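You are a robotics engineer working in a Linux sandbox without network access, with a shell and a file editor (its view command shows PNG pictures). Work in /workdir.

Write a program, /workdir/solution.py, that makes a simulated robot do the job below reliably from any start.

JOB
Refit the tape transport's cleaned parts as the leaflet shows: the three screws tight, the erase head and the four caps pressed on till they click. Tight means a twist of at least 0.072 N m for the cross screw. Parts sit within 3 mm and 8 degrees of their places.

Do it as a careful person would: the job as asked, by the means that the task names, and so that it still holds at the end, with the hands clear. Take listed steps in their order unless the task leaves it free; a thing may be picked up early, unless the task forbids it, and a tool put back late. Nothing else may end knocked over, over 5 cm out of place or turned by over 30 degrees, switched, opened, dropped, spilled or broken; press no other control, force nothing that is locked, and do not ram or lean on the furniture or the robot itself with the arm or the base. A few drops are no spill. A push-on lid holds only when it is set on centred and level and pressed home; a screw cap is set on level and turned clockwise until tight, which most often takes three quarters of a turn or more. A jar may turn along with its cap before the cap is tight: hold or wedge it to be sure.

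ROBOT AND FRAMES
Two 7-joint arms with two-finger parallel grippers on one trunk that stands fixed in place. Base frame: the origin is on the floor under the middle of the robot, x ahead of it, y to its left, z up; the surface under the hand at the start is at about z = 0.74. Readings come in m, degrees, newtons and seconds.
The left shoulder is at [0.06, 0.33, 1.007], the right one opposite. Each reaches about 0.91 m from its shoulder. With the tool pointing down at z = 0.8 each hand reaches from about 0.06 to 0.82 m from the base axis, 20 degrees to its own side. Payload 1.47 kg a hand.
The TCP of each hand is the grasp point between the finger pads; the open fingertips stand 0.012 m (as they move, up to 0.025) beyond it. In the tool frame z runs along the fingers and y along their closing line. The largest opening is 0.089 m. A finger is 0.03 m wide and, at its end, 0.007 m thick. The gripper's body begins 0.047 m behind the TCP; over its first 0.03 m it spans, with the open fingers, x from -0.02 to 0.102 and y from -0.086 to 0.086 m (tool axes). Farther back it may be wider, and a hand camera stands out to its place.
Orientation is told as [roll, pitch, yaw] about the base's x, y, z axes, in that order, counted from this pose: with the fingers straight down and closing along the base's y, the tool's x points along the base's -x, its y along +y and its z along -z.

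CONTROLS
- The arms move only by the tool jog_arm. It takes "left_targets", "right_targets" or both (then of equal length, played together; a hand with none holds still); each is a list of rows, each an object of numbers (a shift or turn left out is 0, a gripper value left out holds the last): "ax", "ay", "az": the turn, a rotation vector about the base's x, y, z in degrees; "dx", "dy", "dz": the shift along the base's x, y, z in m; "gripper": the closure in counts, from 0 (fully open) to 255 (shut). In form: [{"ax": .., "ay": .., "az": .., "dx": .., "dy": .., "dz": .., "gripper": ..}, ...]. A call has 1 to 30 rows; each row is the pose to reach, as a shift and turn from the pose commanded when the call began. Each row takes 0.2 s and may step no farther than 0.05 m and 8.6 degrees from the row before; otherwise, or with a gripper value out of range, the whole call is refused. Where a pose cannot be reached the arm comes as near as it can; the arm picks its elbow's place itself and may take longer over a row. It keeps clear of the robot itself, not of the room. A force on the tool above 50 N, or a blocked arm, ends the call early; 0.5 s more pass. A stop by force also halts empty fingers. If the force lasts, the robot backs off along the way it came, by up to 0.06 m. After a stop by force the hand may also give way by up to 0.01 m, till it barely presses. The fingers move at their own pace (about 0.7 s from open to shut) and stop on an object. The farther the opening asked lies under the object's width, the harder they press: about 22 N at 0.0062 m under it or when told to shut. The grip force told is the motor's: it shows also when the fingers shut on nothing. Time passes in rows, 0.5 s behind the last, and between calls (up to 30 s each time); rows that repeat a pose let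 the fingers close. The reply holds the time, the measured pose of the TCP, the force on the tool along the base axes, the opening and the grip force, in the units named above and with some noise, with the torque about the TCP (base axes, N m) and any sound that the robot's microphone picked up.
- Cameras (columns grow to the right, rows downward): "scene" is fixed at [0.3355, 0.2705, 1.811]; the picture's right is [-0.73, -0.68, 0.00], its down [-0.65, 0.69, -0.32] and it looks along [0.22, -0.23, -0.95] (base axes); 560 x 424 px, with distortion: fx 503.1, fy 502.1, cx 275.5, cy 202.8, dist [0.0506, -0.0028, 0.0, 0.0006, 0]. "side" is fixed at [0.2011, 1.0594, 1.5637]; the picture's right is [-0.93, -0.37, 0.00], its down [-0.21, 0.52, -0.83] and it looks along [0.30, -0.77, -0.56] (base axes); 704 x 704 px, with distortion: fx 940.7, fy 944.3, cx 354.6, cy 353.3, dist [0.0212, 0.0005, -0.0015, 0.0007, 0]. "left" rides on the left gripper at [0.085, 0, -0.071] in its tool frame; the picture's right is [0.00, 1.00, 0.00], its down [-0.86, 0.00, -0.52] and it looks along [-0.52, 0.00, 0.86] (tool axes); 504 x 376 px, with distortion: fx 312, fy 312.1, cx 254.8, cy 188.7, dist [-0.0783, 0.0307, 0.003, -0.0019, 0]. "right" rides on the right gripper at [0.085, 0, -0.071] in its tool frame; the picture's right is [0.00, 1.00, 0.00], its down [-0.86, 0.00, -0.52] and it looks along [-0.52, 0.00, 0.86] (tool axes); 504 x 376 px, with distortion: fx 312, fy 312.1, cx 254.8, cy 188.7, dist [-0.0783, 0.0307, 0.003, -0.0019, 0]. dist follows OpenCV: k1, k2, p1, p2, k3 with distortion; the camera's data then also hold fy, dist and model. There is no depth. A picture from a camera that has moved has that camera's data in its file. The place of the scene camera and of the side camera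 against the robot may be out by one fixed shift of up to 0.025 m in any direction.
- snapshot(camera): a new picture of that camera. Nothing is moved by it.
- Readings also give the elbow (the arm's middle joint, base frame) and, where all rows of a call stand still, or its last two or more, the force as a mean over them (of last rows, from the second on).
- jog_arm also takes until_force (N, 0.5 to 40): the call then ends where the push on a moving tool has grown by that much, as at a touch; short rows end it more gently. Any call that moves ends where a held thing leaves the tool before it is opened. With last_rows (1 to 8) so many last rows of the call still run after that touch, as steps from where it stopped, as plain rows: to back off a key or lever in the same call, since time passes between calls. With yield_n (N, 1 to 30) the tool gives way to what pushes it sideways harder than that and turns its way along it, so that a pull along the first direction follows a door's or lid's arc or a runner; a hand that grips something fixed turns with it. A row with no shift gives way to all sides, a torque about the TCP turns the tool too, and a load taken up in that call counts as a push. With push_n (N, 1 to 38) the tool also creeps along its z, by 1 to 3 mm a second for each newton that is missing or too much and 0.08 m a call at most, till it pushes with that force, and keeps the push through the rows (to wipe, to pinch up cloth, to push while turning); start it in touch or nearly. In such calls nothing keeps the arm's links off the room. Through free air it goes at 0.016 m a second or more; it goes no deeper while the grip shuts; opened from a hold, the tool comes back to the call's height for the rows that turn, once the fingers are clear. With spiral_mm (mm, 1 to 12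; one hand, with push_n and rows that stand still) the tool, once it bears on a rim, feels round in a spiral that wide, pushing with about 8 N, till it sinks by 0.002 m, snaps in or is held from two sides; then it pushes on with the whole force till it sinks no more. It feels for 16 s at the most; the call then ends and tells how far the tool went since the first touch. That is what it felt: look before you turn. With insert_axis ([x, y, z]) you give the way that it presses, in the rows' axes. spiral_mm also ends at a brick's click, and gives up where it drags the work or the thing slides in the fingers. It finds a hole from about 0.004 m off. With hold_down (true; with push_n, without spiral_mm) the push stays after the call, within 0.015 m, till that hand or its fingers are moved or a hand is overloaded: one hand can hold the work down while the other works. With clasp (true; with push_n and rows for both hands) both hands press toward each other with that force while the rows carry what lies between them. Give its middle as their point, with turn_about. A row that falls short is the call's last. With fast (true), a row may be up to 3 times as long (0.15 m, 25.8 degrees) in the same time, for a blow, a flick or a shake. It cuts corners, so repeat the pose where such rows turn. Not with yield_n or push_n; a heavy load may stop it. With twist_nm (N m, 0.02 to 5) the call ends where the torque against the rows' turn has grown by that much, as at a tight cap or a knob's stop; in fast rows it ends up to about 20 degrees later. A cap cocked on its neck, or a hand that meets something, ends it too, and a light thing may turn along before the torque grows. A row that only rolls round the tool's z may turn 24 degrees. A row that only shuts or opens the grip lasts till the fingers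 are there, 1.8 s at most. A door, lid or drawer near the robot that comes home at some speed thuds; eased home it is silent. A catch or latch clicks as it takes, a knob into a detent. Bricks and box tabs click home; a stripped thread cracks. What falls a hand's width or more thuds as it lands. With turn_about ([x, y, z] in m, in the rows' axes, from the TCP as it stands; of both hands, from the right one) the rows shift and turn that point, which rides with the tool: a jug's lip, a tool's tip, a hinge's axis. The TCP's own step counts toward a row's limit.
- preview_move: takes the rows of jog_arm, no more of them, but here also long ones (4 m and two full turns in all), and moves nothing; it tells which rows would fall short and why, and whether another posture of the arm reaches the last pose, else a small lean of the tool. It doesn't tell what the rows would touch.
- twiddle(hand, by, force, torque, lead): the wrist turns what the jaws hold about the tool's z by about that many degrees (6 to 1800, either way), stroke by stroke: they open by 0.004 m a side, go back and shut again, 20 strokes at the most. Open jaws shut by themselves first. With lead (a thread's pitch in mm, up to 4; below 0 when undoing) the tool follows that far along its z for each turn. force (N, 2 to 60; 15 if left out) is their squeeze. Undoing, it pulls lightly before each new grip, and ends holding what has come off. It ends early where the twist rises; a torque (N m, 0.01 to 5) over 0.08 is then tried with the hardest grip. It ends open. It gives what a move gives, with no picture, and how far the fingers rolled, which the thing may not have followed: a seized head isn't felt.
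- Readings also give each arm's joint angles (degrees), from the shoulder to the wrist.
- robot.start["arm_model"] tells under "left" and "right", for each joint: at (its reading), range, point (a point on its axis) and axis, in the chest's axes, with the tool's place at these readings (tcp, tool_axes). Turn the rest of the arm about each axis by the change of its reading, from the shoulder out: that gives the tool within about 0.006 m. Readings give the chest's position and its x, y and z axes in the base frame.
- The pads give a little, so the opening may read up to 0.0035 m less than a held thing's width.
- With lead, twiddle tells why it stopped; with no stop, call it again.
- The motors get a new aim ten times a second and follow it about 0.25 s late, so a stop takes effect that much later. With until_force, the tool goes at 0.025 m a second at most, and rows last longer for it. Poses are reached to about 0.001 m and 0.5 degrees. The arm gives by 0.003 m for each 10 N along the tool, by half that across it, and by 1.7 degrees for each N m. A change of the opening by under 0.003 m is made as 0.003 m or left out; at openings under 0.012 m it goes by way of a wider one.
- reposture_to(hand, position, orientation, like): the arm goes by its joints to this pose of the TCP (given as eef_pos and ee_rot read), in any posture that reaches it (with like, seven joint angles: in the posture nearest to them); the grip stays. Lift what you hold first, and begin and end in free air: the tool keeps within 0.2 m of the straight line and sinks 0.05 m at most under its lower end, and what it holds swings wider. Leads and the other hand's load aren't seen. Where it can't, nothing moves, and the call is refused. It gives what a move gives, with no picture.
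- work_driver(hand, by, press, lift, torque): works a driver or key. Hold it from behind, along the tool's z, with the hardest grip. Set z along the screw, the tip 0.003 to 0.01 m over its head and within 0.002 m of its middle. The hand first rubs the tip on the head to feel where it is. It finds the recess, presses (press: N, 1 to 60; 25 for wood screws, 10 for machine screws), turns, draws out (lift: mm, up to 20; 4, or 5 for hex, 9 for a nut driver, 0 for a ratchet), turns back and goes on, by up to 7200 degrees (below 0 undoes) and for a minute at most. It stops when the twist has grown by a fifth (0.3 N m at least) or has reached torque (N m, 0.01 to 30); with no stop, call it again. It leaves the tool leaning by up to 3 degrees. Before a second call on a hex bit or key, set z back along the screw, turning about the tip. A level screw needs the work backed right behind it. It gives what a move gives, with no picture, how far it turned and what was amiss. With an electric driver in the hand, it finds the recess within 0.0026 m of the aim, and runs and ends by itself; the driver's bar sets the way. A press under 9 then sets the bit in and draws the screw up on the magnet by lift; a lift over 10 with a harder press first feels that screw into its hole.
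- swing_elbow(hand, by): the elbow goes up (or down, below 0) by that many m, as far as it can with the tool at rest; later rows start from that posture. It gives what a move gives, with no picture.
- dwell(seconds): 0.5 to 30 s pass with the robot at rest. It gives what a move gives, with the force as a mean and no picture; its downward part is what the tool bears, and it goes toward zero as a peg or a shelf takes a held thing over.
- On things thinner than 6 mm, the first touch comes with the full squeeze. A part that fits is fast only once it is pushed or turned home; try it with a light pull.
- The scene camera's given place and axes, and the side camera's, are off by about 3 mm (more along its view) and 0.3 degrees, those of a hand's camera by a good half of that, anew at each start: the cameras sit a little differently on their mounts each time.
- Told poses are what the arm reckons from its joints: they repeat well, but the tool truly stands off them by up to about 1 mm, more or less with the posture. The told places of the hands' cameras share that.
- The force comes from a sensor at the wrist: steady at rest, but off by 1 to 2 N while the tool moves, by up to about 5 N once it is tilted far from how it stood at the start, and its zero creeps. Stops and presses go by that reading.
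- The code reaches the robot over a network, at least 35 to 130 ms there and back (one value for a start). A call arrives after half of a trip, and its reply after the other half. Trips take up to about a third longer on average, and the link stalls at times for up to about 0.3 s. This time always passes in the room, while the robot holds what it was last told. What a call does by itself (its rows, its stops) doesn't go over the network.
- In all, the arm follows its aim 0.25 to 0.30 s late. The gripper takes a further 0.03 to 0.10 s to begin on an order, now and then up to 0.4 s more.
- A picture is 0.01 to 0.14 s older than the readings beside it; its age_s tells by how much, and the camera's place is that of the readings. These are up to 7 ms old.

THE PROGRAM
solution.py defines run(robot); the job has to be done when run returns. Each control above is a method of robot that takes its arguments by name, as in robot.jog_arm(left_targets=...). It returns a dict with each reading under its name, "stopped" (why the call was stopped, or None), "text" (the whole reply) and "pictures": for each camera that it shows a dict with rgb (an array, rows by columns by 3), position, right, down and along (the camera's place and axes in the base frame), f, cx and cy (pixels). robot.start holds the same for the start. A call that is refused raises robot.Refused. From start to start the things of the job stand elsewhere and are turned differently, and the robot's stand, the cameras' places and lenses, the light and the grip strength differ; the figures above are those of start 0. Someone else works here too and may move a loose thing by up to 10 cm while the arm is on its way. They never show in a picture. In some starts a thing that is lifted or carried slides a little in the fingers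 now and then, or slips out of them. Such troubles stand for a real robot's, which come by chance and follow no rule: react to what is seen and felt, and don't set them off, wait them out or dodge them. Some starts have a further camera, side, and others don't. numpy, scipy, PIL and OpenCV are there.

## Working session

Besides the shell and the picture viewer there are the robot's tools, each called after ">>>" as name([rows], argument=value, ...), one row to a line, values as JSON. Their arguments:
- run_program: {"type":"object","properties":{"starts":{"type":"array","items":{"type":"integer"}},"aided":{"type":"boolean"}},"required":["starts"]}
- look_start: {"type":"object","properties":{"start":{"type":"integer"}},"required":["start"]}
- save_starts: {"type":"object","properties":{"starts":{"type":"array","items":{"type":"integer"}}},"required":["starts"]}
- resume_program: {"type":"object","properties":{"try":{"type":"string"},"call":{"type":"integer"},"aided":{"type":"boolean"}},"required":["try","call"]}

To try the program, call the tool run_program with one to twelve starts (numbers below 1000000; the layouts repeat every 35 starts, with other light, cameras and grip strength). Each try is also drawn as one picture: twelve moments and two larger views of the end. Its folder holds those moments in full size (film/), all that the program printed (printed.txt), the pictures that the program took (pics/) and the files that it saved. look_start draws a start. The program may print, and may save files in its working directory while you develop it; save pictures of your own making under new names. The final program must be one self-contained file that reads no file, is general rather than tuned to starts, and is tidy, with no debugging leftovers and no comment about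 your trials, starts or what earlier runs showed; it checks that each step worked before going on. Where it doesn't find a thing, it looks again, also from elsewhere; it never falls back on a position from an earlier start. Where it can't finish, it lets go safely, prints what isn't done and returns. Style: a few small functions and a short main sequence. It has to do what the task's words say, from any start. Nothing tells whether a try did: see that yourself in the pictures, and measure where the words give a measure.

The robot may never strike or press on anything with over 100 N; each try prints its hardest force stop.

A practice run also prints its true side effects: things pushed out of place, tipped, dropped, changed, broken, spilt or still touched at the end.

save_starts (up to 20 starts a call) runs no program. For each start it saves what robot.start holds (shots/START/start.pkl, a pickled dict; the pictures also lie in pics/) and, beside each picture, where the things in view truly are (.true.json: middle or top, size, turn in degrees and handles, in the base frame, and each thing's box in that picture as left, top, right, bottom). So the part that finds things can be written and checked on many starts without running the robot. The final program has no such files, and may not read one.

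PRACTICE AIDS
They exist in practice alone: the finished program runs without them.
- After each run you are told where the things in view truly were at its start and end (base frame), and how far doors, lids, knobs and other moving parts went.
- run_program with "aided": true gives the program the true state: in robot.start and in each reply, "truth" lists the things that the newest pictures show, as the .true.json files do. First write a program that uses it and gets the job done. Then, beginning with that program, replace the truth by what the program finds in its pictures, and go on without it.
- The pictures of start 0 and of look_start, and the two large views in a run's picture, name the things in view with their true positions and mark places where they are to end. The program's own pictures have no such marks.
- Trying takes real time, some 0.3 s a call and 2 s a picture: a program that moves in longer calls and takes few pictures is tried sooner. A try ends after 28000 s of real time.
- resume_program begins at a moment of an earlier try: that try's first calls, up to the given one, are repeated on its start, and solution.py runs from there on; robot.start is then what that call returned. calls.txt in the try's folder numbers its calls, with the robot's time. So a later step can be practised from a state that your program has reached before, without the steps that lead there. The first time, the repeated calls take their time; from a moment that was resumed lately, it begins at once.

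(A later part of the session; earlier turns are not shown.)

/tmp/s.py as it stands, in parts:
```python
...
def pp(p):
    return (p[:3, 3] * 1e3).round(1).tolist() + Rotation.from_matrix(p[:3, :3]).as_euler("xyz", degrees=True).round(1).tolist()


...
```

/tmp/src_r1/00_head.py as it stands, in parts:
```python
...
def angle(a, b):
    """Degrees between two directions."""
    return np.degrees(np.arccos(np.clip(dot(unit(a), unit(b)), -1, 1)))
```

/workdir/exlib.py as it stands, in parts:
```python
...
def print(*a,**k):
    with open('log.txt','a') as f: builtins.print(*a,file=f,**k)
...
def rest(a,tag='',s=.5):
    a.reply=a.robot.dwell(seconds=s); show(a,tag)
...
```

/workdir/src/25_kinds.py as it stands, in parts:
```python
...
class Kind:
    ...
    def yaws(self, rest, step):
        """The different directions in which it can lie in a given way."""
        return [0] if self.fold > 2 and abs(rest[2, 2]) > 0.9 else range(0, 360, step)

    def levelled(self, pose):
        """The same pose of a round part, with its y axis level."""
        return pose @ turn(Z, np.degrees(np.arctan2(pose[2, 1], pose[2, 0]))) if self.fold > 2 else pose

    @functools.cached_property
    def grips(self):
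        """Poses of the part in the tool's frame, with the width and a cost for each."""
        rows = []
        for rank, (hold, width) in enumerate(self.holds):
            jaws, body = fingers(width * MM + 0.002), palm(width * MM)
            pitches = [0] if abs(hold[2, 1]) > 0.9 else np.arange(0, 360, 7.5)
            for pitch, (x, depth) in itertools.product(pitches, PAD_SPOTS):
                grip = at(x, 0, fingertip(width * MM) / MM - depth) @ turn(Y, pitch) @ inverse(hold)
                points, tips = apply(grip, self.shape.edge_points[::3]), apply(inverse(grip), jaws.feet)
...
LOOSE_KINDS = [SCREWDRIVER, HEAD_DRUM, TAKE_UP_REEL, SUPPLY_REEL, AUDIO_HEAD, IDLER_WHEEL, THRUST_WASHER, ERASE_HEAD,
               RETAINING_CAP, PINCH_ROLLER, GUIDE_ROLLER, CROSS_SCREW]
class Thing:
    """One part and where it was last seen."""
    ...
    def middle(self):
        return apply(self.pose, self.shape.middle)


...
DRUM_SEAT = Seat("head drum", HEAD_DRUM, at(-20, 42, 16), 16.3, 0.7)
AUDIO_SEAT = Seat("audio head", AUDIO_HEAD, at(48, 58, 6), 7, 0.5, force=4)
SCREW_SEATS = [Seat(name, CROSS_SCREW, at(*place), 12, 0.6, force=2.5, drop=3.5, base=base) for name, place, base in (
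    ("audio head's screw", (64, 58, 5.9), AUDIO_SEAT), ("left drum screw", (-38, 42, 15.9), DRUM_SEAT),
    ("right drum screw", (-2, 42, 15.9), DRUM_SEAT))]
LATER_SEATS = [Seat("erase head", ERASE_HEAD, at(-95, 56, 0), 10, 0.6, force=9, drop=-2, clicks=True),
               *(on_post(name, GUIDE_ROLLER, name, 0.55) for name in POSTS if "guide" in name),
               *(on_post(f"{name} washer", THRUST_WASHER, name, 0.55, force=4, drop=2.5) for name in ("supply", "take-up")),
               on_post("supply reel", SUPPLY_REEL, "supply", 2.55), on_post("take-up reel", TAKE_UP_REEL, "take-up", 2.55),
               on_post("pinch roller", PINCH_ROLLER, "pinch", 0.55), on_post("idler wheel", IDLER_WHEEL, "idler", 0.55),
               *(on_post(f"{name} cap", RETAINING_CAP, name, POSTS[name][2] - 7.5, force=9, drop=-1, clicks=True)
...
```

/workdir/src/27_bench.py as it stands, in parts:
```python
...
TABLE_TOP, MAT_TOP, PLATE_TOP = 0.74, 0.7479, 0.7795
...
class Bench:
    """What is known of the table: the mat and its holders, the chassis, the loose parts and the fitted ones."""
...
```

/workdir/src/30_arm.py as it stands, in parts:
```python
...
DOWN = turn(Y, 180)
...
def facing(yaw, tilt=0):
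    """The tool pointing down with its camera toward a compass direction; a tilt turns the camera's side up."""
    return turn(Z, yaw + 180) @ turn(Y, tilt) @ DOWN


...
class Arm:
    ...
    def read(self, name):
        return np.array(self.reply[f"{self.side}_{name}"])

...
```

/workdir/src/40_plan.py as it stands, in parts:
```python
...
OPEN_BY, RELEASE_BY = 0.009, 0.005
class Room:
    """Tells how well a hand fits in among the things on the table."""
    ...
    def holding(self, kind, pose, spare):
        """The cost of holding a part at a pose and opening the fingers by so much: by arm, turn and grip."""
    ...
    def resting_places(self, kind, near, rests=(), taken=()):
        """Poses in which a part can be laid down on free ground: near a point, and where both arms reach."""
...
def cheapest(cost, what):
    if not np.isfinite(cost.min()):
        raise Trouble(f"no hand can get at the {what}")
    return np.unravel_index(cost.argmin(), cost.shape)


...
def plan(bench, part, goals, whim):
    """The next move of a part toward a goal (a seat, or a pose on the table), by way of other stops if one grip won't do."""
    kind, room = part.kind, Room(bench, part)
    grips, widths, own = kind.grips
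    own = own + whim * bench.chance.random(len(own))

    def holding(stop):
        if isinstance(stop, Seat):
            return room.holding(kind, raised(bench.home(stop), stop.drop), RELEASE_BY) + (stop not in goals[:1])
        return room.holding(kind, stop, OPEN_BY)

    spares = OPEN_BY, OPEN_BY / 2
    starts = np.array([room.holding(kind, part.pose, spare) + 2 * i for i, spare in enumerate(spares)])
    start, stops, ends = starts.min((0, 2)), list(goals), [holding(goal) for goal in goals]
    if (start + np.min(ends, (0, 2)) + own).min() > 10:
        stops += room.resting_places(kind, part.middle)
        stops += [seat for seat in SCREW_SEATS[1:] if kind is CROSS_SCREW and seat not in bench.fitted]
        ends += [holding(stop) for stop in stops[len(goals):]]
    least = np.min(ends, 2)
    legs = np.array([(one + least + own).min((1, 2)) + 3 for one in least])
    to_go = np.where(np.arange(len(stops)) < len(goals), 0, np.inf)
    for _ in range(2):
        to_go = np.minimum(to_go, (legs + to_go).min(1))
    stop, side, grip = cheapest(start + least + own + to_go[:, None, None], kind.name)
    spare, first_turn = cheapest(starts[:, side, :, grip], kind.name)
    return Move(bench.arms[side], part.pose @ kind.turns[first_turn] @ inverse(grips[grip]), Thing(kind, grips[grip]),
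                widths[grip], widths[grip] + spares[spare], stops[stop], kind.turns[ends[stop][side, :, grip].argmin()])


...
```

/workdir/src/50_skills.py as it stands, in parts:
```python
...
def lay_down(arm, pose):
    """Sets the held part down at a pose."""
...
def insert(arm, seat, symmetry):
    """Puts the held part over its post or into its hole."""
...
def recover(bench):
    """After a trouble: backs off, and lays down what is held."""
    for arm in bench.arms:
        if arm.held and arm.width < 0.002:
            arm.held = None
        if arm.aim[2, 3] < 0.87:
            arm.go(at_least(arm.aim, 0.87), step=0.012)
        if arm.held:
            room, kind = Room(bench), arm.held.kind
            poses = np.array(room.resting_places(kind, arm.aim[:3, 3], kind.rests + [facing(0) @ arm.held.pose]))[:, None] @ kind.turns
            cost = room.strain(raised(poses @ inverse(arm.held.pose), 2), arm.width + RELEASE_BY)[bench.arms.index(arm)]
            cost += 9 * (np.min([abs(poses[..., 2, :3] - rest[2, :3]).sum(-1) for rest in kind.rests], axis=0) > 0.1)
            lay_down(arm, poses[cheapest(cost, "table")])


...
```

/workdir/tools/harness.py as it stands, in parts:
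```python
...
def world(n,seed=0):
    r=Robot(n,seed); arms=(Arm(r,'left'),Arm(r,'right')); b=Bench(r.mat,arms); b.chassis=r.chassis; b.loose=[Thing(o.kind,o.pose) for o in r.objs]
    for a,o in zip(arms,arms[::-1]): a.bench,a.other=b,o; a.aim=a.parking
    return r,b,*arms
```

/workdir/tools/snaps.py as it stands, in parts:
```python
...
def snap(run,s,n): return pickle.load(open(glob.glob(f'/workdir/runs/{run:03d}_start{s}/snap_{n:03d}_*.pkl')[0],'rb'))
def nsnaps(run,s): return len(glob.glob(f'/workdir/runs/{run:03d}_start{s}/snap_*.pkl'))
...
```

```bash
cd /workdir; python - <<'E'
def sub(f,a,b):
    s=open(f).read(); assert s.count(a)==1,(f,a,s.count(a)); open(f,'w').write(s.replace(a,b))
K='src/25_kinds.py'
sub(K,'''    @functools.cached_property
''','''    def leaning(self, pose):
        """Whether it could not stay in such a pose on level ground."""
        return bool(min(angle((self.levelled(pose) @ self.turns)[:, 2, :3], rest[2, :3]).min() for rest in self.rests) > 4)

    @functools.cached_property
''')
P='src/40_plan.py'
sub(P,'''    """The next move of a part toward a goal (a seat, or a pose on the table), by way of other stops if one grip won't do."""
    kind, room = part.kind, Room(bench, part)
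''','''    """The next move of a part toward a goal (a seat, or a pose on the table).

    It goes by way of other stops if one grip won't do, or if it leans on something and so cannot be taken exactly."""
    kind, room = part.kind, Room(bench, part)
    leaning = kind.leaning(part.pose) and bool(part.middle[2] < PLATE_TOP)
''')
sub(P,'''        return room.holding(kind, stop, OPEN_BY)
''','''        return room.holding(kind, stop, OPEN_BY) + 4 * kind.leaning(stop)
''')
sub(P,'''    if (start + np.min(ends, (0, 2)) + own).min() > 10:
        stops += room.resting_places(kind, part.middle)
''','''    if leaning or (start + np.min(ends, (0, 2)) + own).min() > 10:
        stops += room.resting_places(kind, part.middle, kind.rests + [facing(0) @ DOWN @ part.pose] * leaning)
''')
sub(P,'''    stop, side, grip = cheapest(''','''    if leaning:
        to_go = np.minimum(to_go + [8 * isinstance(stop, Seat) for stop in stops], 20)
    stop, side, grip = cheapest(''')
sub(P,'[facing(0) @ DOWN @ part.pose] * leaning','[part.pose] * leaning')
S='src/50_skills.py'
sub(S,'''            poses = np.array(room.resting_places(kind, arm.aim[:3, 3], kind.rests + [facing(0) @ arm.held.pose]))[:, None] @ kind.turns
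''','''            places = room.resting_places(kind, arm.aim[:3, 3], kind.rests + [facing(0) @ arm.held.pose])
            poses = np.array(places)[:, None] @ kind.turns
''')
sub(S,'''            cost += 9 * (np.min([abs(poses[..., 2, :3] - rest[2, :3]).sum(-1) for rest in kind.rests], axis=0) > 0.1)
            lay_down(arm, poses[cheapest(cost, "table")])
''','''            lay_down(arm, poses[cheapest(cost + [[9 * kind.leaning(place)] for place in places], "table")])
''')
E
cat > tools/replan.py <<'E'
"""python tools/replan.py run starts : plans for every loose part as the last picture's bench has them (or view N with start:N)"""
import sys,time; sys.path.insert(0,'/workdir/tools')
from harness import *
import snaps
run=int(sys.argv[1]); words=sys.argv[3].split(',')
for a in sys.argv[2].split(','):
    s,n=(list(map(int,a.split(':')))+[None])[:2]; d=snaps.snap(run,s,n or snaps.nsnaps(run,s)-1)['bench']; r,b,L,R=world(s); K={k.name:k for k in LOOSE_KINDS}; SE={x.name:x for x in [DRUM_SEAT,AUDIO_SEAT,*SCREW_SEATS,*LATER_SEATS]}
    b=Bench(d['mat'],b.arms); L.bench=R.bench=b; b.chassis=d['chassis']; b.loose=[Thing(K[k],p) for k,p in d['loose']]; b.fitted={SE[k]:Thing(SE[k].kind,p) for k,p in d['fitted']}
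    for part in [p for p in b.loose if any(w in p.kind.name for w in words) and p.kind.holds]:
        seat=next((x for x in SE.values() if x.kind is part.kind and x not in b.fitted and (not x.base or x.base in b.fitted)),None); t0=time.time()
        if not seat: continue
        try: m=plan(b,part,[seat],0); out=f'{m.arm.side[0]} tilt{angle(m.tool[:3,2],-Z):.0f} w{m.width*1e3:.1f}/{m.opening*1e3:.1f} -> '+(m.stop.name if isinstance(m.stop,Seat) else str(pp(m.stop)))
        except Trouble as e: out='FAIL'
        print(s,part.kind.name,pp(part.pose),'lean'*part.kind.leaning(part.pose),out,f'{time.time()-t0:.1f}s',flush=True)
E
grep -c "no hand" runs/026_start*/log.txt; python tools/replan.py 26 3:80,7:58,6:73,13:57,0,4,6 screw,erase; python tools/replan.py 26 1:20,9:20,13:15 audio,drum
```

```text
runs/026_start0/log.txt:8
runs/026_start1/log.txt:0
runs/026_start12/log.txt:0
runs/026_start13/log.txt:0
runs/026_start15/log.txt:0
runs/026_start20/log.txt:0
runs/026_start3/log.txt:10
runs/026_start4/log.txt:0
runs/026_start5/log.txt:1
runs/026_start6/log.txt:5
runs/026_start7/log.txt:8
runs/026_start9/log.txt:0
3 erase head [651.1, -367.2, 754.6, 90.0, -0.0, 17.5]  r tilt30 w17.6/26.6 -> [660.0, -350.0, 747.0, 0.0, 0.0, 0.0] 9.2s
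3 screw [793.5, -430.8, 742.1, -0.0, -82.5, -11.9]  r tilt15 w8.4/17.4 -> [605.2, -191.7, 750.0, -0.0, 82.5, -60.0] 1.7s
3 screw [684.4, -400.4, 749.0, 0.0, -78.2, 5.0] lean FAIL 2.0s
7 erase head [740.8, -425.5, 754.7, 90.0, -0.0, 37.4]  r tilt8 w17.6/26.6 -> [650.0, -423.5, 754.7, 90.0, 0.0, 0.0] 8.7s
7 screw [645.2, -585.1, 753.9, -180.0, -58.2, -123.4] lean r tilt2 w4.2/13.2 -> [631.8, -559.5, 761.6, -180.0, -58.2, -3.4] 2.5s
6 erase head [774.6, -214.1, 746.8, 90.0, -0.0, 170.6]  r tilt22 w17.6/26.6 -> [680.0, -223.5, 754.7, 90.0, 0.0, 0.0] 7.9s
6 screw [411.1, 0.8, 742.0, -0.0, -82.5, -57.9]  r tilt67 w8.4/17.4 -> audio head's screw 1.2s
6 screw [541.0, -367.4, 749.3, -0.0, -60.2, 148.2] lean FAIL 2.2s
6 screw [419.6, 60.0, 742.1, -0.0, -82.5, -0.0]  l tilt45 w8.4/17.4 -> audio head's screw 0.2s
13 erase head [566.1, -364.7, 754.8, 90.0, -0.0, 33.2]  r tilt45 w17.6/26.6 -> erase head 0.3s
13 screw [766.3, -274.7, 748.1, -0.0, -75.2, -25.7] lean r tilt0 w8.4/17.4 -> [654.8, -341.7, 750.0, -0.0, 82.5, -120.0] 1.7s
0 erase head [774.5, -376.3, 748.8, 17.3, 90.0, -54.0]  r tilt15 w13.6/22.6 -> [448.2, 14.3, 748.8, 120.0, 90.0, 0.0] 8.0s
0 screw [772.3, -330.5, 742.1, 0.0, -82.5, -99.6]  FAIL 0.9s
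4 erase head [710.7, -302.2, 754.6, 90.0, 0.0, -100.1]  r tilt0 w17.6/26.6 -> [600.0, -243.5, 754.7, 90.0, 0.0, 0.0] 8.0s
6 erase head [775.2, -214.3, 746.8, 90.0, 0.0, 171.1]  r tilt22 w17.6/26.6 -> [690.0, -223.5, 754.7, 90.0, 0.0, 0.0] 8.2s
6 screw [544.8, -353.3, 749.6, -0.0, -73.7, 114.9] lean FAIL 1.6s
1 audio head [821.3, -524.7, 746.2, -7.3, 12.6, -30.3] lean r tilt26 w15.5/24.5 -> [490.0, 0.0, 740.0, 0.0, 0.0, 120.0] 3.1s
9 audio head [772.0, -406.1, 745.0, 8.8, 11.1, 40.4] lean r tilt21 w15.5/24.5 -> [510.0, 0.0, 747.9, 0.0, 0.0, -120.0] 2.9s
13 head drum [667.8, 334.2, 745.4, -2.9, 9.9, 76.0] lean l tilt10 w57.5/66.5 -> [520.0, 0.0, 747.9, 0.0, 0.0, 0.0] 7.1s
13 audio head [747.1, -213.1, 747.9, 0.0, -0.0, -121.5]  r tilt0 w15.5/24.5 -> audio head 0.2s
```

```bash
cd /workdir; ls; wc -l src/*; cat mk.sh
```

```text
dev
ex1.py
ex10.py
ex11.py
ex12.py
ex2.py
ex3.py
ex4.py
ex5.py
ex6.py
ex7.py
ex8.py
ex9.py
exarm.py
exdrv.py
exlib.py
exscrew.py
exturn.py
exwork.py
fit
m1.py
mk.sh
mock
pics
runs
shots
solution.py
src
start0
tools
v
   77 src/00_head.py
  114 src/10_shapes.py
   72 src/15_models.py
  113 src/20_view.py
   54 src/22_colour.py
  119 src/25_kinds.py
  243 src/27_bench.py
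  219 src/30_arm.py
  110 src/40_plan.py
  308 src/50_skills.py
  237 src/60_driver.py
   27 src/70_main.py
 1693 total
# sh mk.sh dev [extra files] | sh mk.sh final
if [ "$1" = final ]; then cat src/*.py | grep -v '# dev$' > solution.py
else shift; cat src/*.py "$@" dev/trace.py > ${OUT:-solution.py}; fi
```

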